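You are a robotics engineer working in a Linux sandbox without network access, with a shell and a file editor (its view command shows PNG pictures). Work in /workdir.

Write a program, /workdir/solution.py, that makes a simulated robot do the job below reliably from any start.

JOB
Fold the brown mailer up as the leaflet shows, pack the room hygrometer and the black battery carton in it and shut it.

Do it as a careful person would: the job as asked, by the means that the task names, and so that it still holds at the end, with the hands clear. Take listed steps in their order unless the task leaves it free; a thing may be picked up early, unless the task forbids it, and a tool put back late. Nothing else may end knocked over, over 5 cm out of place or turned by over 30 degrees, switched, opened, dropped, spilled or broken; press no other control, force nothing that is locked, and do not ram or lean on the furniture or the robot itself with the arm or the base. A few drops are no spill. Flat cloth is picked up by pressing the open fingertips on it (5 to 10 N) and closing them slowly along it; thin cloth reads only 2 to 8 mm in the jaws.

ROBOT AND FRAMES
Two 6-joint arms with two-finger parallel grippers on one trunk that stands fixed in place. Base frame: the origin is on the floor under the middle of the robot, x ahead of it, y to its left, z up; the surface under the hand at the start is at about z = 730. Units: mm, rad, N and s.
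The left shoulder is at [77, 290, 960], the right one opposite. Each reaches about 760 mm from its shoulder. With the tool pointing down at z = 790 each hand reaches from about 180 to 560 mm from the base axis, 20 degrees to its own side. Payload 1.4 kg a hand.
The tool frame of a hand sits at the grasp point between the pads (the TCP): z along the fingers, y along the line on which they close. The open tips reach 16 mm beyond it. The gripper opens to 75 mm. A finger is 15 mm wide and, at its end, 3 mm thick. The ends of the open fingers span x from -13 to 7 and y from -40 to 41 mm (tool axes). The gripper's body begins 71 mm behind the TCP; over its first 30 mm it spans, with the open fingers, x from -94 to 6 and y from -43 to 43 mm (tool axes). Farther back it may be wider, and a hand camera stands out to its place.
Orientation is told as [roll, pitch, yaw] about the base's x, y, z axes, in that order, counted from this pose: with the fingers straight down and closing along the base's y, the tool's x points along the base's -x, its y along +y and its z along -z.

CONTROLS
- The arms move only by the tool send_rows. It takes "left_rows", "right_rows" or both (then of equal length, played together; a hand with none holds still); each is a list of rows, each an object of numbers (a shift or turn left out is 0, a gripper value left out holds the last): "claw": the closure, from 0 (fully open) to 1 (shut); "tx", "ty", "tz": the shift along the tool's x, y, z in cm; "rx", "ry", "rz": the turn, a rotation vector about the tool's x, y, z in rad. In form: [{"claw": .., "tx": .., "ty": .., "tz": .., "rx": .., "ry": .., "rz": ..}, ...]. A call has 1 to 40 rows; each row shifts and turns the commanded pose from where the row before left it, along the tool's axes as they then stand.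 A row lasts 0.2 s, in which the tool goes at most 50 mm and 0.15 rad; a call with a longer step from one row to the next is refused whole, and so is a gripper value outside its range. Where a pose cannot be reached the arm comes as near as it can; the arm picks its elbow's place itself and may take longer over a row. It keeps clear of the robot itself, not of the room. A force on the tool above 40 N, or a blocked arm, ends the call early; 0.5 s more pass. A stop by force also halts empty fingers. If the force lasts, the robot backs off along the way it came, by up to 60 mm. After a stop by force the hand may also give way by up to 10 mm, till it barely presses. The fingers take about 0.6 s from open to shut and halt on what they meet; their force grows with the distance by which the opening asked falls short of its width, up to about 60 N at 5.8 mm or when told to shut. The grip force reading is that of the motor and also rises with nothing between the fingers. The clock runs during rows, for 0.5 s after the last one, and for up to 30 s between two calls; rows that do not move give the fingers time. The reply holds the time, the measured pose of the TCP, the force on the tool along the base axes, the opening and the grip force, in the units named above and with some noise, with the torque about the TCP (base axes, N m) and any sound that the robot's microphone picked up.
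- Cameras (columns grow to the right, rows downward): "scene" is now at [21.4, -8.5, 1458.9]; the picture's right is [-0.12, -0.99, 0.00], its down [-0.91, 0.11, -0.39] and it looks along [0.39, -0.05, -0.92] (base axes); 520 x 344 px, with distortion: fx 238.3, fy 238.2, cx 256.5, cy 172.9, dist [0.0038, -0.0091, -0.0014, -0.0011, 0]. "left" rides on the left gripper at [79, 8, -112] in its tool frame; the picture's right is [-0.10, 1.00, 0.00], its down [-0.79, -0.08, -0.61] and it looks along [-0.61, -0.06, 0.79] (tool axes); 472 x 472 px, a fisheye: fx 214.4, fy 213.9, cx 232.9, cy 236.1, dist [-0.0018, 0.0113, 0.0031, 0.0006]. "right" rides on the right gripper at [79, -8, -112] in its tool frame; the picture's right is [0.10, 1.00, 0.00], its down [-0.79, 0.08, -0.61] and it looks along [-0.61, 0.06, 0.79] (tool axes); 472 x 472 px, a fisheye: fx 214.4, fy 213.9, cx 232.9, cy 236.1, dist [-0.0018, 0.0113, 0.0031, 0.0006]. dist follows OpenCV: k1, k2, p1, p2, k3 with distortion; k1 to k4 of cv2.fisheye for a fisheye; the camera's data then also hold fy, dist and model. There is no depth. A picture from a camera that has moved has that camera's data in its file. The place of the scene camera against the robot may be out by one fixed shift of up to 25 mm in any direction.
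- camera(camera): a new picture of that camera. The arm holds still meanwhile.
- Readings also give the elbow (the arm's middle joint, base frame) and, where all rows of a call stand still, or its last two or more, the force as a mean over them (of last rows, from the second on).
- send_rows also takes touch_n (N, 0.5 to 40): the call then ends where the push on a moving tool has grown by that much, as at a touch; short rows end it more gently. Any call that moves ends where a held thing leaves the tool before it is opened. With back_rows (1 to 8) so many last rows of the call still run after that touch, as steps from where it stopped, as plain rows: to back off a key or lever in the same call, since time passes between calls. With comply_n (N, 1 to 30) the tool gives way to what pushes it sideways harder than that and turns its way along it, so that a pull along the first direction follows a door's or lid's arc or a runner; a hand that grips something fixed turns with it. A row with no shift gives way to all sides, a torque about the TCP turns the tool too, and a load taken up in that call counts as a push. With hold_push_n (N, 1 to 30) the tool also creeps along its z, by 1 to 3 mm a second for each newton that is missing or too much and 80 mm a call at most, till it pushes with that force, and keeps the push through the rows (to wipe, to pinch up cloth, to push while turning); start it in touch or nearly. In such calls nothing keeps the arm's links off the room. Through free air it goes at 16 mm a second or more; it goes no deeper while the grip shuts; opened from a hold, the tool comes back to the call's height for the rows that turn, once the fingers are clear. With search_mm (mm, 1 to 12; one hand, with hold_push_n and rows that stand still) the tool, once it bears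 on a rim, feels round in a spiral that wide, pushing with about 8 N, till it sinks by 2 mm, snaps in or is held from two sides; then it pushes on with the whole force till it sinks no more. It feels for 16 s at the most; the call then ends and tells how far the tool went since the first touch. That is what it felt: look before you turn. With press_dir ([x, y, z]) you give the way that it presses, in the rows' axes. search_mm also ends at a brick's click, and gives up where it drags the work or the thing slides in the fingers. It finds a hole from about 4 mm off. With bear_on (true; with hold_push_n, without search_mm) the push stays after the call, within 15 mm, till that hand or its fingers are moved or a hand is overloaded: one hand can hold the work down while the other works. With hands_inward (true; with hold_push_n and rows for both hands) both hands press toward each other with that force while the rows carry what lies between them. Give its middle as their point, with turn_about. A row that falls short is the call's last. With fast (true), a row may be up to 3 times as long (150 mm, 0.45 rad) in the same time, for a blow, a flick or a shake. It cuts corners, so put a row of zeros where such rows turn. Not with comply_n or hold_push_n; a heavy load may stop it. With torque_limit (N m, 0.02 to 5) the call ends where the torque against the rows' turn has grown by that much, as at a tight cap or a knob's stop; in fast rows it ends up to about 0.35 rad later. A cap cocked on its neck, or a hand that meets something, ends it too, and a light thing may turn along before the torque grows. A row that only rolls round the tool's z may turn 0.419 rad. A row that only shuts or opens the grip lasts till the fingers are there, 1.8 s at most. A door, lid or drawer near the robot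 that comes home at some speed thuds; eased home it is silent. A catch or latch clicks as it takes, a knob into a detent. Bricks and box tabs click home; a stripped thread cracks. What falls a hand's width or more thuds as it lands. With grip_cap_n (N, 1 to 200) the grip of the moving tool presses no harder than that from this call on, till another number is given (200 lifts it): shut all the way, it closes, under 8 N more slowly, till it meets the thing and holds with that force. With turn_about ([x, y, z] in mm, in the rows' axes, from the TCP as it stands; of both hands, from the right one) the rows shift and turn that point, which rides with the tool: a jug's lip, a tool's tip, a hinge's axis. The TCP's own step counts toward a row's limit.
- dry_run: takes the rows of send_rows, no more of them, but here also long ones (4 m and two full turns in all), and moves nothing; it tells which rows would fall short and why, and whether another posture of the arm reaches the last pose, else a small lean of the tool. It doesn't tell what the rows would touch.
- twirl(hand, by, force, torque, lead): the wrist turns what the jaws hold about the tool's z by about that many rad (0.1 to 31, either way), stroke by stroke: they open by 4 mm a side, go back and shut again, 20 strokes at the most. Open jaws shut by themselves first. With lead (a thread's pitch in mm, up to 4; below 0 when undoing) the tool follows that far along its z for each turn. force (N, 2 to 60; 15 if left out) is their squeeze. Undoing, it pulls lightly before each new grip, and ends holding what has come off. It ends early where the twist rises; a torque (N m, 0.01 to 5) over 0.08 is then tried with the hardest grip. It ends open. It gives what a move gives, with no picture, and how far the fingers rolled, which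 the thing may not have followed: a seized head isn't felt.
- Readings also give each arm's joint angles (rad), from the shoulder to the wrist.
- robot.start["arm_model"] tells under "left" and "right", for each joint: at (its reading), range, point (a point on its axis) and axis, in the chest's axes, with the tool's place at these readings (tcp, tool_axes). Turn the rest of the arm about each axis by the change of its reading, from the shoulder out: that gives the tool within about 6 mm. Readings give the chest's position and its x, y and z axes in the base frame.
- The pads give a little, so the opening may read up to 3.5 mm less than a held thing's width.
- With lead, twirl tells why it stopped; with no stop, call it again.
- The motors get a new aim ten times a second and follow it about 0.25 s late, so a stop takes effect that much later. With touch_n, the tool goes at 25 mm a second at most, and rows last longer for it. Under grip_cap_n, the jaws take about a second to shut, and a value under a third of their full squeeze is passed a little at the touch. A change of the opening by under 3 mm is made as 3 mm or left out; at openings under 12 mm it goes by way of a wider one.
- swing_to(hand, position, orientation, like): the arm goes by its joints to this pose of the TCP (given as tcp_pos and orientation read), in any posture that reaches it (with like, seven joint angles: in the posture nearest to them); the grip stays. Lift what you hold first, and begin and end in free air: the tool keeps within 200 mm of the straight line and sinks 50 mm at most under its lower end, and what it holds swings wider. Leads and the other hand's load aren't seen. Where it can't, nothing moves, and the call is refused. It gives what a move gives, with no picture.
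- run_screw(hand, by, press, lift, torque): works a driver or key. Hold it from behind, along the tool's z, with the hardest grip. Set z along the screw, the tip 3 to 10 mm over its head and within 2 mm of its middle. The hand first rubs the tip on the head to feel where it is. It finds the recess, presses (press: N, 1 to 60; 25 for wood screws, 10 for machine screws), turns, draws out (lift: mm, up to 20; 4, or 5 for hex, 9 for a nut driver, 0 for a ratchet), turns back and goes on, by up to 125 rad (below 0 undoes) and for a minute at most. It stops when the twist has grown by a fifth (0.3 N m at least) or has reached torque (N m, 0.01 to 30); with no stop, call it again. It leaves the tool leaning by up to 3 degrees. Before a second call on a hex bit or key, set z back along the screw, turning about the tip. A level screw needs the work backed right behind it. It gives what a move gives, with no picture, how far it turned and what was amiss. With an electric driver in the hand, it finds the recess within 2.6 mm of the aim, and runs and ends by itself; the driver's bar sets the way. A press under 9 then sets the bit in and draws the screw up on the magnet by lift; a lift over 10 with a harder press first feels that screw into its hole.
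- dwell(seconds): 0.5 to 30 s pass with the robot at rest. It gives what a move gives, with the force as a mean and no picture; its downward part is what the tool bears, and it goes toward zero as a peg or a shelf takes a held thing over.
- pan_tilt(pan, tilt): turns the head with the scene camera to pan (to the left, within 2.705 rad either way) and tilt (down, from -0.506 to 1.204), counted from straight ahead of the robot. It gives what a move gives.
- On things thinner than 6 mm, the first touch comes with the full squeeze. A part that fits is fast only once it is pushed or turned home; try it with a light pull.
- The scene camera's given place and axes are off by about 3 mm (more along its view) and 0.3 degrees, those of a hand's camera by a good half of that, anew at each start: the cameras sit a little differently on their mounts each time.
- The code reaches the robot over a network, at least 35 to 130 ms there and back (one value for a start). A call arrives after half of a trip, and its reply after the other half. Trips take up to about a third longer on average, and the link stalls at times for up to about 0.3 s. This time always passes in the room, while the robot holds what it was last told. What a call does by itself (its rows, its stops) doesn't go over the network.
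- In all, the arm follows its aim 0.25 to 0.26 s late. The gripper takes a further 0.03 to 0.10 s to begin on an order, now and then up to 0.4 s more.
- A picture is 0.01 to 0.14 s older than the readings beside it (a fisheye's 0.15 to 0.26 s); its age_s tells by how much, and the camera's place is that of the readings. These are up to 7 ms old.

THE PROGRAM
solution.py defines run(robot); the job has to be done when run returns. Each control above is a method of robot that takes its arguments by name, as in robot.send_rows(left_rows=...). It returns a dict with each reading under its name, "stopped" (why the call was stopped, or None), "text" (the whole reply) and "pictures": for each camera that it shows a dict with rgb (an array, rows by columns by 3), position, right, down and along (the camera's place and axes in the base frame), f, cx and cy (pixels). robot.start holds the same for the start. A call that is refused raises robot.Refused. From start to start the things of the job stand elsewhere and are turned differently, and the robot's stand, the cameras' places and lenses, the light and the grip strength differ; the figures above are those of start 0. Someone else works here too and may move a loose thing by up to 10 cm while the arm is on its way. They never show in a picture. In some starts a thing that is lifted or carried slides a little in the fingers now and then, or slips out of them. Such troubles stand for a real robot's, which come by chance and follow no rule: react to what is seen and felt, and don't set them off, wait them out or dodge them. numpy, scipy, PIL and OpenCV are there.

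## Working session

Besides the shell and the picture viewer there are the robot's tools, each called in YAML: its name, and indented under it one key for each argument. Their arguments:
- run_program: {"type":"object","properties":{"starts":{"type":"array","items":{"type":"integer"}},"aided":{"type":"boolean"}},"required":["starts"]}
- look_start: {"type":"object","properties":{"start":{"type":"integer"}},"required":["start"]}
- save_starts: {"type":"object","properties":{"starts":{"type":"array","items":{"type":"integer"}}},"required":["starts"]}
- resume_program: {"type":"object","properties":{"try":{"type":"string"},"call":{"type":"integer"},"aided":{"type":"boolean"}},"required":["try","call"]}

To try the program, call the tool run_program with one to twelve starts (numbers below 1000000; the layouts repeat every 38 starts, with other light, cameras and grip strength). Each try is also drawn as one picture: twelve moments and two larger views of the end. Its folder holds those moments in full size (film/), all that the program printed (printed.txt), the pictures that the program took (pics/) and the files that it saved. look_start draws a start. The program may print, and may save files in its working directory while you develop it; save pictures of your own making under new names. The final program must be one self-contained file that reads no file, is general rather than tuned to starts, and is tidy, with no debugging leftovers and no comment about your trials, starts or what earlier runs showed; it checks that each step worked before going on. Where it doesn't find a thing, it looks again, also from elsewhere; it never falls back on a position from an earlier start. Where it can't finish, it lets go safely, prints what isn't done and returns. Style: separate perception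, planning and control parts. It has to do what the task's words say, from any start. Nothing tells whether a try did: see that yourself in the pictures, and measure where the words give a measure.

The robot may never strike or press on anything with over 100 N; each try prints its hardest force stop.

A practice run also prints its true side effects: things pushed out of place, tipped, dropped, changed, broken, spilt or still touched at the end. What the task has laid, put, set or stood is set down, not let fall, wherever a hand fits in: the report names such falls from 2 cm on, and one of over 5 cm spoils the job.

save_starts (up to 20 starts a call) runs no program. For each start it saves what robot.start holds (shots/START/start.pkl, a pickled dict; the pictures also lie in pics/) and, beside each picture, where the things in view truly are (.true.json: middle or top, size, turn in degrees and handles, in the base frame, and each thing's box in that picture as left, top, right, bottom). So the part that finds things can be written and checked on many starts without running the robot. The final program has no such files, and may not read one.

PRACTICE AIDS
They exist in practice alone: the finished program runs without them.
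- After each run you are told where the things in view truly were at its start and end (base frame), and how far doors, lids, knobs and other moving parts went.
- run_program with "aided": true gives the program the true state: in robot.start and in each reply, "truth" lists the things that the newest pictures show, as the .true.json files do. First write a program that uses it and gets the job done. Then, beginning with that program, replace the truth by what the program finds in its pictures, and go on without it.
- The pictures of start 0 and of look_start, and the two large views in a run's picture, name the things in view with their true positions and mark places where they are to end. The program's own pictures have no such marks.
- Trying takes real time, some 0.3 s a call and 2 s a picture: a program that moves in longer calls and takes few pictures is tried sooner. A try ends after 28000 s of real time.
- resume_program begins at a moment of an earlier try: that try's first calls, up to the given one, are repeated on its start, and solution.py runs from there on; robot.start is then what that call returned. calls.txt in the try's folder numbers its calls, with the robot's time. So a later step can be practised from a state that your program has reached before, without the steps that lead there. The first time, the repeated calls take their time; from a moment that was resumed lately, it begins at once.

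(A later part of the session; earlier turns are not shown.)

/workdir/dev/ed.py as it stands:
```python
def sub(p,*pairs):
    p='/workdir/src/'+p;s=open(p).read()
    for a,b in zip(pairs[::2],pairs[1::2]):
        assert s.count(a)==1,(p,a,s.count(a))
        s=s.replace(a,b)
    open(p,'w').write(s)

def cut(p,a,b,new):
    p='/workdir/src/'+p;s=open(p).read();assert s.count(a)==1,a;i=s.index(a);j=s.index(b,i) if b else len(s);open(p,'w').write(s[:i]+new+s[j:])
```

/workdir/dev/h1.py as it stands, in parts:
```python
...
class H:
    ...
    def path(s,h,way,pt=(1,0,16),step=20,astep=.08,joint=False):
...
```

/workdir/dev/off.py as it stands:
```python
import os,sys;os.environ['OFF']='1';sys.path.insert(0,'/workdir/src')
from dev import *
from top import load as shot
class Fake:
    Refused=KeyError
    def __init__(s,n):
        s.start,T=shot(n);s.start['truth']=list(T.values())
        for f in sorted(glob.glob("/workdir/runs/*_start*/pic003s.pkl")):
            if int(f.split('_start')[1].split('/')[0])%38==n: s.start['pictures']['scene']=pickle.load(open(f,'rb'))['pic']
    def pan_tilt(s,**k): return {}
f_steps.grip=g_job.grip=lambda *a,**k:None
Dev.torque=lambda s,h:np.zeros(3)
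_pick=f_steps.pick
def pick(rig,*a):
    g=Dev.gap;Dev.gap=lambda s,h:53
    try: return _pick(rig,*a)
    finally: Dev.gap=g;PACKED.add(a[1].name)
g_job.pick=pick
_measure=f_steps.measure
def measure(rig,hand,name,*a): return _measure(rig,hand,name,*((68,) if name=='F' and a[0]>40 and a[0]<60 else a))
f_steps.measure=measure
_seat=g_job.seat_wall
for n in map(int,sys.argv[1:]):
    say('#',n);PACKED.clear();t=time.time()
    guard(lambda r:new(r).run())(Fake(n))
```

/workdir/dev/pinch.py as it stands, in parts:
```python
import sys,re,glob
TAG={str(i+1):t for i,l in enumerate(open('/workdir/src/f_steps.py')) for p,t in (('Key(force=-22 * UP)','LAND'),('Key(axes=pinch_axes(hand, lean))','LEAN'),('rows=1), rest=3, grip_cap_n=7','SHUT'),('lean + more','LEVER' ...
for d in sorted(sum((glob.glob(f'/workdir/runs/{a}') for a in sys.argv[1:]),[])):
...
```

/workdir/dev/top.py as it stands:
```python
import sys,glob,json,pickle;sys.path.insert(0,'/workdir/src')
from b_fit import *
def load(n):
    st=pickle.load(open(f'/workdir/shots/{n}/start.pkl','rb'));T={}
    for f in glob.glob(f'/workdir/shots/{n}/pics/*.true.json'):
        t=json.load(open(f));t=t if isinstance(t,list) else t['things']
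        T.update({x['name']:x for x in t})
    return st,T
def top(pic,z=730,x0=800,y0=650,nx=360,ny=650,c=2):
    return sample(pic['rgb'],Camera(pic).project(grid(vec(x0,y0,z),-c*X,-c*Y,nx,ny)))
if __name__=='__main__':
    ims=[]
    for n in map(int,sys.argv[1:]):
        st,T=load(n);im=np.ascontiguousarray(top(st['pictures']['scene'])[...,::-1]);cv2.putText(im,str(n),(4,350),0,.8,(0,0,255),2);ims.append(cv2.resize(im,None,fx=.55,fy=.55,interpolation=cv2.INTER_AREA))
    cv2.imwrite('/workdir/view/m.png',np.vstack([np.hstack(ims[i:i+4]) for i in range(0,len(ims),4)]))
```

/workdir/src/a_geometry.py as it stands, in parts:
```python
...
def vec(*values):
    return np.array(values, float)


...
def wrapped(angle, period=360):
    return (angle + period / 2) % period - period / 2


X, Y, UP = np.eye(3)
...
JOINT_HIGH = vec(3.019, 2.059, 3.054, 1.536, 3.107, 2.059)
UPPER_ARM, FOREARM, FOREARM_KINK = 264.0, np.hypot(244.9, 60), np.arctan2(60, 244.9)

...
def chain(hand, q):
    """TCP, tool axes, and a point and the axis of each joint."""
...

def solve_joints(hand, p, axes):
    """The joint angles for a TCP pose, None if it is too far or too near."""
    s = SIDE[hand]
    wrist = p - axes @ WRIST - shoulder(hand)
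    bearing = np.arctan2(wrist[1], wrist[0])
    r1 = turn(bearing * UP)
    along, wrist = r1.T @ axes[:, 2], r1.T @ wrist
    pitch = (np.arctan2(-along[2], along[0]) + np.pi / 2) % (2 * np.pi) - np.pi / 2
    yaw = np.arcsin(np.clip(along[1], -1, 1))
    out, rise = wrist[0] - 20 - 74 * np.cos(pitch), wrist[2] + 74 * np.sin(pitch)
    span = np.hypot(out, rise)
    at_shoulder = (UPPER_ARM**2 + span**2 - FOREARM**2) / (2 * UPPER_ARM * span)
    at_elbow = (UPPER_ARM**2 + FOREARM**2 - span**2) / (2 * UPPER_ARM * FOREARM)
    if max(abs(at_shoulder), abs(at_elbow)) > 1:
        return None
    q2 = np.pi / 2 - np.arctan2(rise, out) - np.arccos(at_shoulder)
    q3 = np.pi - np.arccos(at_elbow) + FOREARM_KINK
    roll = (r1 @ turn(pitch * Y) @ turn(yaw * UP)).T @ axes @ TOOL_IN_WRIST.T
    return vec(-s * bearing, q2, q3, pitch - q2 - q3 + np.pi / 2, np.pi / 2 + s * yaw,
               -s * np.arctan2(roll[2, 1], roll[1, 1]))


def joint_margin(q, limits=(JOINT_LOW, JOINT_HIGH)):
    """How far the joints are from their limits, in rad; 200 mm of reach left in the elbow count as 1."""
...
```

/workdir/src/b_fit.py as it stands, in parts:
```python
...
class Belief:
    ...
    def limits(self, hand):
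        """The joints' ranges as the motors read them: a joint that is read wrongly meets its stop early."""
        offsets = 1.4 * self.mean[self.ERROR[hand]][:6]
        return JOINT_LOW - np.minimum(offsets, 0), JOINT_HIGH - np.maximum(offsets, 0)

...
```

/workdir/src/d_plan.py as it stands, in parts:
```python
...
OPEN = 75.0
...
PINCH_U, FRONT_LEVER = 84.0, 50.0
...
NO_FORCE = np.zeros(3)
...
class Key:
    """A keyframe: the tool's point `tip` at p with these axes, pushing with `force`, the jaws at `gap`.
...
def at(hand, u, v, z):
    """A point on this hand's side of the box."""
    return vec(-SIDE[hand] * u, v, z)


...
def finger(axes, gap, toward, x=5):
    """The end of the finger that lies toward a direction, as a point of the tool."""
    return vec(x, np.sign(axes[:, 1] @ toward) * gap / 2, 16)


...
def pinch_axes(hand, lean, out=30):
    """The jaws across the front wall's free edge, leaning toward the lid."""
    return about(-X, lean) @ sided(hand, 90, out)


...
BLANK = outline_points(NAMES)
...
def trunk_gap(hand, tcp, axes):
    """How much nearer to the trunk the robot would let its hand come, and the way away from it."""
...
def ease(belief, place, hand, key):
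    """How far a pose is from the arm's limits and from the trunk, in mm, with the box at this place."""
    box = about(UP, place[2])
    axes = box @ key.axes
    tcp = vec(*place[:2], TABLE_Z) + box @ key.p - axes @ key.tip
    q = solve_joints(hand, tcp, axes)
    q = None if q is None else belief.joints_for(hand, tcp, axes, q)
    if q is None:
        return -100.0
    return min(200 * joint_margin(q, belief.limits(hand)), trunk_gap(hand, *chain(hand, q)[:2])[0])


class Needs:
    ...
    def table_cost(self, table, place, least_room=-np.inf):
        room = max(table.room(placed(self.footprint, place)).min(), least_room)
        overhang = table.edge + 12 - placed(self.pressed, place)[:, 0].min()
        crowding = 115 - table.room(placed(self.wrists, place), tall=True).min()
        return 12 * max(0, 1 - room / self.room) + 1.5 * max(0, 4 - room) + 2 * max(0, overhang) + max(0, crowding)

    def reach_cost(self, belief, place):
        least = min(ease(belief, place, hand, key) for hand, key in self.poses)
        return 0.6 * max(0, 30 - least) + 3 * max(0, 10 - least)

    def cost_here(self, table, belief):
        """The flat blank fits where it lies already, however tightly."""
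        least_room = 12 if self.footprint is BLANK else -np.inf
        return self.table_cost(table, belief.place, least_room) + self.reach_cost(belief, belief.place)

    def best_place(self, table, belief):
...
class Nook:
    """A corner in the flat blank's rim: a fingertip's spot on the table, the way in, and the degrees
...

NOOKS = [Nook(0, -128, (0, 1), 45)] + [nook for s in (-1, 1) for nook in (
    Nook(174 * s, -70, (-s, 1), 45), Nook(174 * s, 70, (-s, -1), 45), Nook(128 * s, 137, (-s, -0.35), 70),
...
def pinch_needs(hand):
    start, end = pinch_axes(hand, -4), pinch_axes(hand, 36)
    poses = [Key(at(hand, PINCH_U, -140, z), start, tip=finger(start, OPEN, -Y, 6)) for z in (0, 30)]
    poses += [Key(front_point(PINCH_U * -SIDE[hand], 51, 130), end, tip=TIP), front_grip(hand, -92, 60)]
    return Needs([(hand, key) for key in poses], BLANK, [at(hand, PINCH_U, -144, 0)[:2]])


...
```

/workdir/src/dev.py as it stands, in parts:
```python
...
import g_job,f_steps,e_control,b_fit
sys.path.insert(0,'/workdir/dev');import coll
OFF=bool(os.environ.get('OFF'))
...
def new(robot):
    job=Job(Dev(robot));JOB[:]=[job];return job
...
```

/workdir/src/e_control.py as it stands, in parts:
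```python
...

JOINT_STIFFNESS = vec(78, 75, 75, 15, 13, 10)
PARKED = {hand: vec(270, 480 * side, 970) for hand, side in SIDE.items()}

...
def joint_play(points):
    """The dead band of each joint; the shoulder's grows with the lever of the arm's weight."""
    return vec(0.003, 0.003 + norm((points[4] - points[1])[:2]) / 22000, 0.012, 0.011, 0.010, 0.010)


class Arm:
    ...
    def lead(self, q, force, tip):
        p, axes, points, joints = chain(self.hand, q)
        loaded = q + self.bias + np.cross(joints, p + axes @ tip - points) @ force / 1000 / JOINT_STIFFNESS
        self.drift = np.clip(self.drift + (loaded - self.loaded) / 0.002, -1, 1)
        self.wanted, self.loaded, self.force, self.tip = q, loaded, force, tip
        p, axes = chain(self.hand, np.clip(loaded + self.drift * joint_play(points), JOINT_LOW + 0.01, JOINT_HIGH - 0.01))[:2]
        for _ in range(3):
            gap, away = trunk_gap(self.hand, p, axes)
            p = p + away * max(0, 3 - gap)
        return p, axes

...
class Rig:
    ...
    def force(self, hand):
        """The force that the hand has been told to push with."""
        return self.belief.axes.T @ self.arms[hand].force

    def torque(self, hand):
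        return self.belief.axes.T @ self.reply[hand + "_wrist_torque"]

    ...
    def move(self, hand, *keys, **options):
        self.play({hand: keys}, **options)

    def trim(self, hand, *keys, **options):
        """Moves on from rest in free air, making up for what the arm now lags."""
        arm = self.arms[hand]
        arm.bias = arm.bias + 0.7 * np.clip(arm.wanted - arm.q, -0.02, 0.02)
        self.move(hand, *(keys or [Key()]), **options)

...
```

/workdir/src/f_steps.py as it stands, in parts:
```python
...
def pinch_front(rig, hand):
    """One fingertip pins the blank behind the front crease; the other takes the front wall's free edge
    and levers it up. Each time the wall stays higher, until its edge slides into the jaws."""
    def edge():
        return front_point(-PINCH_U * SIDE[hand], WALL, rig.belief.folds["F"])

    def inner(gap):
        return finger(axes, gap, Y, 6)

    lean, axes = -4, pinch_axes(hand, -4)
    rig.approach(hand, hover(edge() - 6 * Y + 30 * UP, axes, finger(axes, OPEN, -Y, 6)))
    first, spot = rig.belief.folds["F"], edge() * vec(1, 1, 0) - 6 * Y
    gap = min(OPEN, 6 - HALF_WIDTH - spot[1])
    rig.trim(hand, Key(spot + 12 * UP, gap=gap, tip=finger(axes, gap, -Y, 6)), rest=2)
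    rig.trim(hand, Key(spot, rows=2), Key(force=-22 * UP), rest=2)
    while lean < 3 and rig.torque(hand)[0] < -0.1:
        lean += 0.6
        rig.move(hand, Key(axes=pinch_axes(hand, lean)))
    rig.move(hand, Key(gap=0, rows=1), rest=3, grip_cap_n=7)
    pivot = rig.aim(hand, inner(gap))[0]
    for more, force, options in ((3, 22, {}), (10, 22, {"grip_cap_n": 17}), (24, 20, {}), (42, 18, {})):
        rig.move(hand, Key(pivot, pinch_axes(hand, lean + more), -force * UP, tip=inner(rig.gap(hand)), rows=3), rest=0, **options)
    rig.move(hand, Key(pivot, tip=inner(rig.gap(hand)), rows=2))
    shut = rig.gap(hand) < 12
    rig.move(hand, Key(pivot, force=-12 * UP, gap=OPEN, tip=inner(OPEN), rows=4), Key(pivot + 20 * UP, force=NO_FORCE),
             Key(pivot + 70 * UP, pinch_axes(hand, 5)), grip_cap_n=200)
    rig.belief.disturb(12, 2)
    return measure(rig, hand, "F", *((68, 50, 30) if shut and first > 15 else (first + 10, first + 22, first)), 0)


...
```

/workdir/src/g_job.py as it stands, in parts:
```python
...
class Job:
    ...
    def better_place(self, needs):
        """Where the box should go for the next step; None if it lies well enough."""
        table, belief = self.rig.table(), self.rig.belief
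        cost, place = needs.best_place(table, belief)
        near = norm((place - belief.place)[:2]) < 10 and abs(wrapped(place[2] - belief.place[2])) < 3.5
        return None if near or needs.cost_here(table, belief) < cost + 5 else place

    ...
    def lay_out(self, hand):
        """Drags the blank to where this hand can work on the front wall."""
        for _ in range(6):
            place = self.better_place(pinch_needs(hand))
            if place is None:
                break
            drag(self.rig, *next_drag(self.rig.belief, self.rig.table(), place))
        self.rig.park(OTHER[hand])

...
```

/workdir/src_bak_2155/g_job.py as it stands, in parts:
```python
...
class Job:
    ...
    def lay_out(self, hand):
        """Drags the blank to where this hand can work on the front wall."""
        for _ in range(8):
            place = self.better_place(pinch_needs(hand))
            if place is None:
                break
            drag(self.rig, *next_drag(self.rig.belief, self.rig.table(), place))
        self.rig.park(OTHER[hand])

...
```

```bash
cd /workdir; python3 - <<'E'
import sys;sys.path.insert(0,'/workdir/dev')
from ed import sub,cut
sub('src/d_plan.py','''NOOKS = [Nook(0, -128, (0, 1), 45)] + [nook for s in (-1, 1) for nook in (''','''NOOKS = [nook for s in (-1, 1) for nook in (''',
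'''        least_room = 12 if self.footprint is BLANK else -np.inf
        return self.table_cost(table, belief.place, least_room) + self.reach_cost(belief, belief.place)''',
'''        least_room = 12 if self.footprint is BLANK else -np.inf
        askew = max(0, abs(wrapped(belief.place[2] + 90)) - 45)
        return self.table_cost(table, belief.place, least_room) + self.reach_cost(belief, belief.place) + askew''',
'''    poses = [Key(at(hand, PINCH_U, -140, z), start, tip=finger(start, OPEN, -Y, 6)) for z in (0, 30)]''',
'''    poses = [Key(at(hand, PINCH_U, v, z), start, tip=finger(start, OPEN, -Y, 6)) for v, z in ((-150, 0), (-140, 30))]''')
sub('src/g_job.py','''        for _ in range(6):
            place = self.better_place(pinch_needs(hand))''','''        for _ in range(8):
            place = self.better_place(pinch_needs(hand))''')
sub('src/f_steps.py','''    rig.trim(hand, Key(spot, rows=2), Key(force=-22 * UP), rest=2)
    while''','''    rig.trim(hand, Key(spot, rows=2), Key(force=-22 * UP), rest=2)
    down = -UP * 26 / np.clip(rig.reply[hand + "_force"][2], 26, 34)
    rig.move(hand, Key(force=22 * down))
    while''',
'''pinch_axes(hand, lean + more), -force * UP, tip''','''pinch_axes(hand, lean + more), force * down, tip''',
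'''    rig.move(hand, Key(pivot, force=-12 * UP, gap=OPEN, tip=inner(OPEN), rows=4), Key(pivot + 20 * UP, force=NO_FORCE),
             Key(pivot + 70 * UP, pinch_axes(hand, 5)), grip_cap_n=200)''',
'''    rig.move(hand, Key(pivot, force=-12 * UP, gap=OPEN, tip=inner(OPEN), rows=4), Key(pivot + 20 * UP, force=NO_FORCE), rest=0)
    rig.move(hand, Key(pivot + 70 * UP, pinch_axes(hand, 5)), grip_cap_n=200)''')
sub('src/e_control.py','''    def torque(self, hand):''','''    def push(self, hand):
        """The force with which the hand is measured to press down."""
        return self.reply[hand + "_force"][2]

    def torque(self, hand):''')
sub('src/f_steps.py','rig.reply[hand + "_force"][2]','rig.push(hand)')
E
cat dev/full.py; cat dev/off.sh; (PC=0 CL=0 timeout 550 python3 dev/off.py 16 22 36 34 26 2>&1 | cut -c1-170 | head -70)
```

```text
import sys; sys.path.insert(0,'/workdir/src')
from dev import *
@guard
def run(robot):
    new(robot).run()
#!/bin/sh
cd /workdir; OFF=1 python3 -c "
import sys;sys.path.insert(0,'/workdir');sys.path.insert(0,'/workdir/src')
import solution,dev;solution.run(dev.Fake($1))"
# 16
drag:115 clear -3,125,31 0,-148,0 147,144,0
   slit True
!! The mailer is folded, packed and shut. 
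END 256 ro=0 rt=0 rfe=-0 ri=0 rw=0 rbe=0 F=0 L=0 B=-0 T=-0 lw=0 lo=0
# 22
pinch_front:152 clear -11,583,14 -84,-135,0
pinch_front:156 clear -11,609,14 -84,-135,0
pinch_front:159 clear -7,608,21 -84,-61,5
pinch_front:152 clear -11,584,15 -84,-135,0
pinch_front:156 clear -11,609,15 -84,-135,0
pinch_front:159 clear -6,608,21 -84,-61,5
pinch_front:152 clear -11,585,15 -84,-132,0
pinch_front:156 clear -11,609,15 -84,-132,0
pinch_front:159 clear -6,609,22 -84,-61,5
carry:132 PANEL -1 body L -105,81,47 105,80,47
carry:132 PANEL -1 body L -25,22,14
   slit True
!! The mailer is folded, packed and shut. 
END 254 lfe=-0 lo=0 lt=0 F=0 li=0 lbe=0 B=-0 rfe=-0
# 36
   slit True
!! The mailer is folded, packed and shut. 
END 250 lfe=-0
# 34
   raise_front:58 place 350,120,-105 cost 133+4 here 369,-147,-55 190+120 edge 196
   raise_front:58 place 370,-140,-95 cost 137+3 here 369,-147,-55 154+251 edge 196
   better_plac:20 place 370,-140,-95 cost 137+3 here 369,-147,-55 154+251 edge 196
drag:115 clear -15,165,18 -188,-84,1 188,84,0
drag:118 clear -5,121,24 -265,9,1 107,54,0
   better_plac:20 place 370,-140,-95 cost 137+3 here 349,-64,-70 146+12 edge 196
   better_plac:20 place 370,-140,-95 cost 137+3 here 349,-64,-70 146+12 edge 196
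   better_plac:20 place 370,-140,-95 cost 137+3 here 349,-64,-70 146+12 edge 196
   better_plac:20 place 340,40,-90 cost 182+0 here 349,-64,-70 238+117 edge 196
   better_plac:20 place 340,40,-90 cost 182+0 here 349,-64,-70 238+117 edge 196
   better_plac:20 place 340,40,-90 cost 182+0 here 340,40,-90 182+0 edge 196
   better_plac:20 place 340,40,-90 cost 182+0 here 340,40,-90 182+0 edge 196
   better_plac:20 place 350,-140,-100 cost 119+15 here 340,40,-90 206+0 edge 196
   better_plac:20 place 350,-140,-100 cost 119+15 here 340,40,-90 206+0 edge 196
   better_plac:20 place 350,140,-120 cost 212+0 here 340,40,-90 242+0 edge 196
   better_plac:20 place 350,20,-90 cost 48+0 here 340,40,-90 87+4 edge 196
   better_plac:20 place 350,20,-90 cost 48+0 here 350,20,-90 48+0 edge 196
   better_plac:20 place 350,20,-90 cost 48+0 here 350,20,-90 48+0 edge 196
   better_plac:20 place 350,40,-100 cost 113+8 here 350,20,-90 131+34 edge 196
carry:132 clear -1,430,91 82,-26,14
   better_plac:20 place 350,40,-100 cost 113+8 here 350,40,-100 113+8 edge 196
   slit True
!! The mailer is folded, packed and shut. 
END 256 lt=0 li=0 lo=0 lbe=0 lfe=-0 lw=0 B=-0 F=0 L=0 rfe=-0 ro=0
# 26
   raise_front:58 place 360,-120,-95 cost 127+2 here 314,4,-67 198+236 edge 158
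   raise_front:58 place 350,140,-80 cost 115+10 here 314,4,-67 220+29 edge 158
   better_plac:20 place 350,140,-80 cost 115+10 here 314,4,-67 220+29 edge 158
pinch_front:152 clear -8,504,48 84,-136,0
pinch_front:156 clear -8,513,48 84,-136,0
pinch_front:159 clear -1,498,57 84,-61,5
   better_plac:20 place 350,140,-80 cost 115+10 here 314,4,-67 220+29 edge 158
pinch_front:152 clear -8,505,48 84,-135,0
pinch_front:156 clear -8,513,48 84,-135,0
pinch_front:159 clear -1,498,57 84,-61,5
   better_plac:20 place 350,140,-80 cost 115+10 here 314,4,-67 220+29 edge 158
pinch_front:152 clear -8,504,49 84,-132,0
pinch_front:156 clear -8,512,49 84,-132,0
pinch_front:159 clear 0,498,57 84,-61,5
   better_plac:20 place 350,-140,-85 cost 186+3 here 314,4,-67 192+270 edge 158
   better_plac:20 place 350,-140,-85 cost 186+3 here 314,4,-67 192+270 edge 158
   better_plac:20 place 350,-140,-85 cost 186+3 here 350,-140,-85 186+3 edge 158
   better_plac:20 place 350,-140,-85 cost 186+3 here 350,-140,-85 186+3 edge 158
   better_plac:20 place 350,140,-100 cost 174+15 here 350,-140,-85 234+0 edge 158
   better_plac:20 place 350,140,-100 cost 174+15 here 350,-140,-85 234+0 edge 158Traceback (most recent call last):
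  File "<stdin>", line 3, in <module>
  File "/workdir/dev/ed.py", line 2, in sub
    p='/workdir/src/'+p;s=open(p).read()
                          ~~~~^^^
FileNotFoundError: [Errno 2] No such file or directory: '/workdir/src/src/d_plan.py'
```

```bash
cd /workdir; python3 - <<'E'
import sys;sys.path.insert(0,'/workdir/dev')
from ed import sub,cut
sub('d_plan.py','''NOOKS = [Nook(0, -128, (0, 1), 45)] + [nook for s in (-1, 1) for nook in (''','''NOOKS = [nook for s in (-1, 1) for nook in (''',
'''        least_room = 12 if self.footprint is BLANK else -np.inf
        return self.table_cost(table, belief.place, least_room) + self.reach_cost(belief, belief.place)''',
'''        least_room = 12 if self.footprint is BLANK else -np.inf
        askew = max(0, abs(wrapped(belief.place[2] + 90)) - 45)
        return self.table_cost(table, belief.place, least_room) + self.reach_cost(belief, belief.place) + askew''',
'''    poses = [Key(at(hand, PINCH_U, -140, z), start, tip=finger(start, OPEN, -Y, 6)) for z in (0, 30)]''',
'''    poses = [Key(at(hand, PINCH_U, v, z), start, tip=finger(start, OPEN, -Y, 6)) for v, z in ((-150, 0), (-140, 30))]''')
sub('g_job.py','''        for _ in range(6):
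            place = self.better_place(pinch_needs(hand))''','''        for _ in range(8):
            place = self.better_place(pinch_needs(hand))''')
sub('f_steps.py','''    rig.trim(hand, Key(spot, rows=2), Key(force=-22 * UP), rest=2)
    while''','''    rig.trim(hand, Key(spot, rows=2), Key(force=-22 * UP), rest=2)
    down = -UP * 26 / np.clip(rig.push(hand), 26, 34)
    rig.move(hand, Key(force=22 * down))
    while''',
'''pinch_axes(hand, lean + more), -force * UP, tip''','''pinch_axes(hand, lean + more), force * down, tip''',
'''    rig.move(hand, Key(pivot, force=-12 * UP, gap=OPEN, tip=inner(OPEN), rows=4), Key(pivot + 20 * UP, force=NO_FORCE),
             Key(pivot + 70 * UP, pinch_axes(hand, 5)), grip_cap_n=200)''',
'''    rig.move(hand, Key(pivot, force=-12 * UP, gap=OPEN, tip=inner(OPEN), rows=4), Key(pivot + 20 * UP, force=NO_FORCE), rest=0)
    rig.move(hand, Key(pivot + 70 * UP, pinch_axes(hand, 5)), grip_cap_n=200)''')
sub('e_control.py','''    def torque(self, hand):''','''    def push(self, hand):
        """The force with which the hand is measured to press down."""
        return self.reply[hand + "_force"][2]

    def torque(self, hand):''')
E
(PC=0 CL=0 timeout 550 python3 dev/off.py 16 22 2>&1 | cut -c1-170 | head -40)
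cat > solution.py <<'E'
import sys; sys.path.insert(0,'/workdir/src')
from dev import *
@guard
def run(robot):
    Job.STAGES=Job.STAGES[:2]
    new(robot).run()
E
```

```text
# 16
   slit True
!! The mailer is folded, packed and shut. 
END 266 ro=0 rt=0 rfe=-0 ri=0 rw=0 rbe=0 F=0 L=0 B=-0 T=-0 lw=0 lo=0
# 22
pinch_front:152 clear -11,583,14 -84,-135,0
pinch_front:154 clear -11,609,14 -84,-135,0
pinch_front:158 clear -11,609,14 -84,-135,0
pinch_front:161 clear -7,608,21 -84,-61,5
pinch_front:152 clear -11,584,15 -84,-135,0
pinch_front:154 clear -11,609,15 -84,-135,0
pinch_front:158 clear -11,609,15 -84,-135,0
pinch_front:161 clear -6,608,21 -84,-61,5
pinch_front:152 clear -11,585,15 -84,-132,0
pinch_front:154 clear -11,609,15 -84,-132,0
pinch_front:158 clear -11,609,15 -84,-132,0
pinch_front:161 clear -6,609,22 -84,-61,5
carry:132 PANEL -1 body L -105,81,47 105,80,47
carry:132 PANEL -1 body L -25,22,14
   slit True
!! The mailer is folded, packed and shut. 
END 260 lfe=-0 lo=0 lt=0 F=0 li=0 lbe=0 B=-0 rfe=-0
```

```bash
cd /workdir; python3 - <<'E'
import sys;sys.path.insert(0,'/workdir/dev')
from ed import sub,cut
sub('e_control.py','JOINT_STIFFNESS = vec(78, 75, 75, 15, 13, 10)\n','',
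'''        p, axes, points, joints = chain(self.hand, q)
        loaded = q + self.bias + np.cross(joints, p + axes @ tip - points) @ force / 1000 / JOINT_STIFFNESS
''','''        loaded, play = q + self.bias + bend(self.hand, q, force, tip), joint_play(chain(self.hand, q)[2])
''','self.drift * joint_play(points)','self.drift * play')
sub('a_geometry.py','UPPER_ARM, FOREARM, FOREARM_KINK = ','JOINT_STIFFNESS = vec(78, 75, 75, 15, 13, 10)\nUPPER_ARM, FOREARM, FOREARM_KINK = ',
'''def solve_joints(hand, p, axes):''','''def bend(hand, q, force, tip):
    """How far the soft joints give while a point of the tool pushes with this force."""
    p, axes, points, joints = chain(hand, q)
    return np.cross(joints, p + axes @ tip - points) @ force / 1000 / JOINT_STIFFNESS


def solve_joints(hand, p, axes):''')
sub('d_plan.py','''    return min(200 * joint_margin(q, belief.limits(hand)), trunk_gap(hand, *chain(hand, q)[:2])[0])
''','''    told = q if key.force is None else q + bend(hand, q, box @ key.force, key.tip)
    gaps = [trunk_gap(hand, *chain(hand, joints)[:2])[0] for joints in (q, told)]
    return min(200 * joint_margin(q, belief.limits(hand)), gaps[0], gaps[1] + 10)
''',
'''    poses = [Key(at(hand, PINCH_U, v, z), start, tip=finger(start, OPEN, -Y, 6)) for v, z in ((-150, 0), (-140, 30))]''',
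'''    poses = [Key(at(hand, PINCH_U, -140, z), start, -force * UP, tip=finger(start, OPEN, -Y, 6)) for z, force in ((0, 22), (30, 0))]''')
E
(V=1 PC=0 CL=0 timeout 550 python3 dev/off.py 22 21 29 31 12 2>&1 | grep -E "^#|raise_front:|pinch_front|END|EXC|drag" | cut -c1-170 | head -70)
```

```text
# 22
   raise_front:58 place 360,120,-100 cost 0+0 here 399,198,-60 0+43 edge 192
   raise_front:58 place 370,140,-90 cost 3+3 here 399,198,-60 0+408 edge 192
==   pinch_front 360,120,-100
==   pinch_front 360,120,-100
==   pinch_front 360,120,-100
END 268 lfe=-0 lo=0 lt=0 F=0 li=0 lbe=0 B=-0 rfe=-0
# 21
   raise_front:58 place 290,20,-125 cost 5+27 here 281,-18,-118 0+117 edge 118
   raise_front:58 place 310,-80,-60 cost 2+10 here 281,-18,-118 32+310 edge 118
==   pinch_front 310,-80,-60
==   pinch_front 310,-80,-60
==   pinch_front 310,-80,-60
EXC AttributeError("'Fake' object has no attribute 'swing_to'") ['<lambda>:25', 'run:212', 'attempt:204', 'withdraw:46', '<lambda>:44', 'home:223']
# 29
   raise_front:58 place 310,80,-120 cost 0+10 here 273,132,-64 36+321 edge 113
   raise_front:58 place 320,-20,-65 cost 7+10 here 273,132,-64 0+170 edge 113
==   pinch_front 310,80,-120
==   pinch_front 310,80,-120
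==   pinch_front 310,80,-120
END 268 rfe=-0 ro=0 rt=0 ri=0 F=0 lbe=0 rbe=0 lt=0 lo=0 lw=0 li=0 B=-0
# 31
   raise_front:58 place 310,80,-120 cost 0+10 here 296,30,-127 0+55 edge 117
   raise_front:58 place 320,0,-65 cost 7+11 here 296,30,-127 0+278 edge 117
==   pinch_front 310,80,-120
==   pinch_front 310,80,-120
==   pinch_front 310,80,-120
END 262 rbe=0 ro=0 B=-0 rw=0 rt=0 lfe=-0 ri=0 L=0 lo=0 F=0 lt=0 li=0
# 12
   raise_front:58 place 350,80,-105 cost 3+2 here 281,-85,-64 80+307 edge 121
   raise_front:58 place 320,-80,-65 cost 0+9 here 281,-85,-64 43+127 edge 121
==   pinch_front 320,-80,-65
==   pinch_front 320,-80,-65
==   pinch_front 320,-80,-65
END 262 rt=0 lbe=0 ro=0 ri=0 lw=0 rfe=-0 rbe=0 lo=0 B=-0 lt=0 L=0 li=0
```

```bash
cd /workdir; (V=1 PC=0 CL=0 timeout 550 python3 dev/off.py 21 2>&1 | cut -c1-220 | tail -12); sed 's#/workdir/src#/workdir/src_bak_0145#' dev/off.py > dev/off_old.py;  (V=1 PC=0 CL=0 timeout 550 python3 dev/off_old.py 21 12 29 2>&1 | grep -E "^#|raise_front:|END|EXC|drag|!!" | cut -c1-170)
```

```text
== second_wall 350,-40,-90
   better_plac:20 place 350,-40,-90 cost 0+0 here 350,-40,-90 0+0 edge 118
==   roll_wall 350,-40,-90
==   seat_wall 350,-40,-90
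   better_plac:20 place 380,-20,-90 cost 0+0 here 350,-40,-90 0+34 edge 118
carry:132 PANEL -1 body L 85,22,14
   better_plac:20 place 380,-20,-90 cost 0+0 here 380,-20,-90 0+0 edge 118
== pack_hygrometer 380,-20,-90
==   put_in 380,-20,-90
== pack_carton 380,-20,-90
!! Trouble in packing the battery carton: the black battery carton was missed ['pack_carton:146', 'pack:139', 'pick:16', 'pick:511']
EXC AttributeError("'Fake' object has no attribute 'swing_to'") ['<lambda>:25', 'run:212', 'attempt:204', 'withdraw:46', '<lambda>:44', 'home:223']
# 21
   raise_front:58 place 300,-20,-120 cost 2+30 here 281,-18,-118 0+113 edge 118
   raise_front:58 place 310,-80,-60 cost 2+10 here 281,-18,-118 32+310 edge 118
!! Trouble in packing the battery carton: the black battery carton was missed ['pack_carton:146', 'pack:139', 'pick:16', 'pick:509']
EXC AttributeError("'Fake' object has no attribute 'swing_to'") ['<lambda>:25', 'run:212', 'attempt:204', 'withdraw:46', '<lambda>:44', 'home:221']
# 12
   raise_front:58 place 350,80,-105 cost 3+2 here 281,-85,-64 80+307 edge 121
   raise_front:58 place 330,-40,-70 cost 0+8 here 281,-85,-64 43+127 edge 121
!! The mailer is folded, packed and shut. 
END 256 rt=0 lbe=0 ro=0 ri=0 lw=0 rfe=-0 rbe=0 lo=0 B=-0 lt=0 L=0 li=0
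# 29
   raise_front:58 place 310,80,-120 cost 0+10 here 273,132,-64 36+316 edge 113
   raise_front:58 place 320,-20,-65 cost 7+9 here 273,132,-64 0+156 edge 113
!! The mailer is folded, packed and shut. 
END 262 rfe=-0 ro=0 rt=0 ri=0 F=0 lbe=0 rbe=0 lt=0 lo=0 lw=0 li=0 B=-0
```

```bash
cd /workdir; cp dev/full.py solution.py
```

```text
(no output)
```

run_program:
  starts: [54,60,62,64,66,68,70,71,72,73,74,75]
  aided: true

```text
start 54: the program ran to its end; ended at 804 s after 436 calls; force stops 1, the hardest at 40 N; side effects: none; picture: runs/118_start54/film.png
truly, at the start (base frame, mm): brown mailer middle [425.0, 52.0, 731.0], turned 161.0 degrees; room hygrometer middle [396.0, 329.0, 740.0], turned -5.0 degrees; brown mailer inside top [423.0, 48.0, 733.0], turned 161.0 degrees; black battery carton middle [415.0, -328.0, 738.0], turned 134.0 degrees; brown mailer lid middle [362.0, -132.0, 731.0], turned to 0.0 degrees (shut 90.0, open 0.0); brown mailer tuck flap middle [332.0, -220.0, 731.0], turned to -0.0 degrees (shut 90.0, open 0.0); brown mailer back wall middle [393.0, -41.0, 731.0], turned to -0.0 degrees (shut 90.0, open 0.0); brown mailer left lid wing middle [476.0, -172.0, 731.0], turned to 0.0 degrees (shut 90.0, open 0.0); brown mailer right lid wing middle [247.0, -95.0, 731.0], turned to 0.0 degrees (shut 90.0, open 0.0); brown mailer right front ear middle [328.0, 187.0, 731.0], turned to -0.0 degrees (shut 90.0, open 0.0); brown mailer right wall top middle [259.0, 108.0, 731.0], turned to 0.0 degrees (shut 90.0, open 0.0); brown mailer right outer wall middle [292.0, 97.0, 731.0], turned to 0.0 degrees (shut 90.0, open 0.0); brown mailer right inner wall middle [226.0, 119.0, 731.0], turned to 0.0 degrees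 (shut 90.0, open 0.0); brown mailer left back ear middle [521.0, -83.0, 731.0], turned to 0.0 degrees (shut 90.0, open 0.0); brown mailer right back ear middle [266.0, 4.0, 731.0], turned to 0.0 degrees (shut 90.0, open 0.0); brown mailer front wall middle [456.0, 145.0, 731.0], turned to 0.0 degrees (shut 90.0, open 0.0)
truly, at the end (base frame, mm): brown mailer middle [411.0, 17.0, 731.0], turned -90.0 degrees; black battery carton middle [401.0, -34.0, 741.0], turned 178.0 degrees; blue plug middle [474.0, -500.0, 736.0], turned 0.0 degrees; spacer middle [484.0, 550.0, 743.0], turned -90.0 degrees; shield roof middle [495.0, 448.0, 738.0], turned -90.0 degrees; red plug middle [513.0, -528.0, 736.0], turned 0.0 degrees; spacer middle [528.0, 550.0, 743.0], turned -90.0 degrees; yellow plug middle [552.0, -500.0, 736.0], turned 0.0 degrees; right peg strip middle [550.0, 550.0, 736.0], turned -90.0 degrees; thumb nut middle [568.0, 480.0, 737.0], turned -90.0 degrees; shield base middle [515.0, 660.0, 787.0], turned -90.0 degrees; thumb nut middle [568.0, 420.0, 737.0], turned -90.0 degrees; spacer middle [572.0, 550.0, 743.0], turned -90.0 degrees; green plug middle [591.0, -530.0, 735.0], turned 0.0 degrees; spacer middle [616.0, 550.0, 743.0], turned -90.0 degrees; brown mailer left wall top middle [412.0, 122.0, 795.0], turned to 81.6 degrees (shut 90.0, open 0.0)
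truly, parts that move: brown mailer lid turns from 90 (shut) to 0 (open) degrees: 0 at the start, -1.4 to 91 on the way, 91 at the end; brown mailer tuck flap turns from 90 (shut) to 0 (open) degrees: -0 at the start, -0.3 to 121.4 on the way, 88.6 at the end; brown mailer back wall turns from 90 (shut) to 0 (open) degrees: -0 at the start, -0 to 91.2 on the way, 91.1 at the end; brown mailer left lid wing turns from 90 (shut) to 0 (open) degrees: 0 at the start, 0 to 172 on the way, 90.3 at the end; brown mailer right lid wing turns from 90 (shut) to 0 (open) degrees: 0 at the start, 0 to 172 on the way, 93.8 at the end; brown mailer right front ear turns from 90 (shut) to 0 (open) degrees: -0 at the start, -9.6 to 170.1 on the way, 89.6 at the end; brown mailer right wall top turns from 90 (shut) to 0 (open) degrees: 0 at the start, 0 to 98.3 on the way, 81.5 at the end; brown mailer right outer wall turns from 90 (shut) to 0 (open) degrees: 0 at the start, 0 to 90.4 on the way, 89.6 at the end

start 60: the program ran to its end; ended at 769 s after 388 calls; force stops 0; side effects: none; picture: runs/118_start60/film.png
truly, at the start (base frame, mm): brown mailer middle [399.0, 198.0, 731.0], turned -60.0 degrees; room hygrometer middle [385.0, 477.0, 740.0], turned 33.0 degrees; brown mailer inside top [403.0, 200.0, 733.0], turned -60.0 degrees; black battery carton middle [356.0, -237.0, 738.0], turned 122.0 degrees; blue plug middle [424.0, -350.0, 736.0], turned 0.0 degrees; red plug middle [463.0, -378.0, 736.0], turned 0.0 degrees; yellow plug middle [502.0, -350.0, 736.0], turned 0.0 degrees; green plug middle [541.0, -380.0, 735.0], turned 0.0 degrees; brown mailer left inner wall middle [296.0, 380.0, 731.0], turned to 0.0 degrees (shut 90.0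, open 0.0); brown mailer left wall top middle [313.0, 350.0, 731.0], turned to 0.0 degrees (shut 90.0, open 0.0); brown mailer left outer wall middle [330.0, 319.0, 731.0], turned to 0.0 degrees (shut 90.0, open 0.0); shield roof middle [445.0, 598.0, 738.0], turned -90.0 degrees; brown mailer left front ear middle [249.0, 267.0, 731.0], turned to -0.0 degrees (shut 90.0, open 0.0); brown mailer left back ear middle [417.0, 363.0, 731.0], turned to 0.0 degrees (shut 90.0, open 0.0); thumb nut middle [518.0, 570.0, 737.0], turned -90.0 degrees; thumb nut middle [518.0, 630.0, 737.0], turned -90.0 degrees
truly, at the end (base frame, mm): brown mailer middle [373.0, 77.0, 731.0], turned -90.0 degrees; black battery carton middle [363.0, 28.0, 741.0], turned 179.0 degrees; blue plug middle [424.0, -350.0, 736.0], turned 0.0 degrees; shield roof middle [445.0, 598.0, 738.0], turned -90.0 degrees; red plug middle [463.0, -378.0, 736.0], turned 0.0 degrees; thumb nut middle [518.0, 570.0, 737.0], turned -90.0 degrees; brown mailer left wall top middle [374.0, 182.0, 795.0], turned to 81.5 degrees (shut 90.0, open 0.0); yellow plug middle [502.0, -350.0, 736.0], turned 0.0 degrees; brown mailer left front ear middle [337.0, 183.0, 762.0], turned to 89.6 degrees (shut 90.0, open 0.0); brown mailer left outer wall middle [374.0, 186.0, 763.0], turned to 89.6 degrees (shut 90.0, open 0.0); thumb nut middle [518.0, 630.0, 737.0], turned -90.0 degrees; brown mailer left inner wall middle [374.0, 179.0, 764.0], turned to 97.7 degrees (shut 90.0, open 0.0); green plug middle [541.0, -380.0, 735.0], turned 0.0 degrees; brown mailer left lid wing middle [374.0, 174.0, 769.0], turned to 90.7 degrees (shut 90.0, open 0.0); spacer middle [478.0, 700.0, 743.0], turned -90.0 degrees; right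 peg strip middle [500.0, 700.0, 736.0], turned -90.0 degrees
truly, parts that move: brown mailer left inner wall turns from 90 (shut) to 0 (open) degrees: 0 at the start, 0 to 105.3 on the way, 97.7 at the end; brown mailer left wall top turns from 90 (shut) to 0 (open) degrees: 0 at the start, 0 to 98.7 on the way, 81.5 at the end; brown mailer left outer wall turns from 90 (shut) to 0 (open) degrees: 0 at the start, 0 to 90.4 on the way, 89.6 at the end; brown mailer left front ear turns from 90 (shut) to 0 (open) degrees: -0 at the start, -27.2 to 169.6 on the way, 89.6 at the end; brown mailer left back ear turns from 90 (shut) to 0 (open) degrees: 0 at the start, 0 to 167.4 on the way, 89.6 at the end; brown mailer left lid wing turns from 90 (shut) to 0 (open) degrees: 0 at the start, 0 to 172 on the way, 90.7 at the end; brown mailer right front ear turns from 90 (shut) to 0 (open) degrees: -0 at the start, -27.2 to 172 on the way, 89.6 at the end; brown mailer right wall top turns from 90 (shut) to 0 (open) degrees: 0 at the start, 0 to 99.3 on the way, 80.5 at the end

start 62: the program ran to its end; ended at 787 s after 413 calls; force stops 0; side effects: none; picture: runs/118_start62/film.png
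truly, at the start (base frame, mm): brown mailer middle [359.0, 28.0, 731.0], turned -87.0 degrees; room hygrometer middle [452.0, 359.0, 740.0], turned 58.0 degrees; brown mailer inside top [363.0, 28.0, 733.0], turned -87.0 degrees; black battery carton middle [382.0, -278.0, 738.0], turned 76.0 degrees; brown mailer right wall top middle [369.0, -147.0, 731.0], turned to 0.0 degrees (shut 90.0, open 0.0); brown mailer right inner wall middle [371.0, -181.0, 731.0], turned to 0.0 degrees (shut 90.0, open 0.0); brown mailer left outer wall middle [351.0, 167.0, 731.0], turned to 0.0 degrees (shut 90.0, open 0.0); brown mailer right outer wall middle [367.0, -112.0, 731.0], turned to 0.0 degrees (shut 90.0, open 0.0); brown mailer left wall top middle [348.0, 202.0, 731.0], turned to 0.0 degrees (shut 90.0, open 0.0); brown mailer left back ear middle [447.0, 168.0, 731.0], turned to 0.0 degrees (shut 90.0, open 0.0); brown mailer left inner wall middle [346.0, 236.0, 731.0], turned to 0.0 degrees (shut 90.0, open 0.0); brown mailer right front ear middle [270.0, -113.0, 731.0], turned to -0.0 degrees (shut 90.0, open 0.0); brown mailer left front ear middle [254.0, 156.0, 731.0], turned to -0.0 degrees (shut 90.0, open 0.0); brown mailer right back ear middle [463.0, -101.0, 731.0], turned to 0.0 degrees (shut 90.0, open 0.0); brown mailer back wall middle [457.0, 34.0, 731.0], turned to -0.0 degrees (shut 90.0, open 0.0); brown mailer front wall middle [261.0, 22.0, 731.0], turned to 0.0 degrees (shut 90.0, open 0.0)
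truly, at the end (base frame, mm): brown mailer middle [398.0, 31.0, 731.0], turned -92.0 degrees; black battery carton middle [384.0, -18.0, 741.0], turned -180.0 degrees; blue plug middle [474.0, -450.0, 736.0], turned 0.0 degrees; shield roof middle [495.0, 498.0, 738.0], turned -90.0 degrees; spacer middle [484.0, 600.0, 743.0], turned -90.0 degrees; red plug middle [513.0, -478.0, 736.0], turned 0.0 degrees; spacer middle [528.0, 600.0, 743.0], turned -90.0 degrees; thumb nut middle [568.0, 470.0, 737.0], turned -90.0 degrees; yellow plug middle [552.0, -450.0, 736.0], turned 0.0 degrees; thumb nut middle [568.0, 530.0, 737.0], turned -90.0 degrees; right peg strip middle [550.0, 600.0, 736.0], turned -90.0 degrees; spacer middle [572.0, 600.0, 743.0], turned -90.0 degrees; brown mailer left wall top middle [401.0, 136.0, 795.0], turned to 80.9 degrees (shut 90.0, open 0.0); shield base middle [515.0, 710.0, 787.0], turned -90.0 degrees; green plug middle [591.0, -480.0, 735.0], turned 0.0 degrees; brown mailer left front ear middle [364.0, 137.0, 762.0], turned to 89.6 degrees (shut 90.0, open 0.0)
truly, parts that move: brown mailer right wall top turns from 90 (shut) to 0 (open) degrees: 0 at the start, -0.1 to 98.3 on the way, 81.9 at the end; brown mailer right inner wall turns from 90 (shut) to 0 (open) degrees: 0 at the start, 0 to 103.3 on the way, 97.3 at the end; brown mailer left outer wall turns from 90 (shut) to 0 (open) degrees: 0 at the start, -1.2 to 90.4 on the way, 89.6 at the end; brown mailer right outer wall turns from 90 (shut) to 0 (open) degrees: 0 at the start, 0 to 90.4 on the way, 89.6 at the end; brown mailer left wall top turns from 90 (shut) to 0 (open) degrees: 0 at the start, 0 to 99 on the way, 80.9 at the end; brown mailer left back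 ear turns from 90 (shut) to 0 (open) degrees: 0 at the start, 0 to 172 on the way, 89.6 at the end; brown mailer left inner wall turns from 90 (shut) to 0 (open) degrees: 0 at the start, 0 to 105.1 on the way, 98.4 at the end; brown mailer right front ear turns from 90 (shut) to 0 (open) degrees: -0 at the start, -24.1 to 171.8 on the way, 89.6 at the end

start 64: the program ran to its end; ended at 732 s after 387 calls; force stops 0; side effects: none; picture: runs/118_start64/film.png
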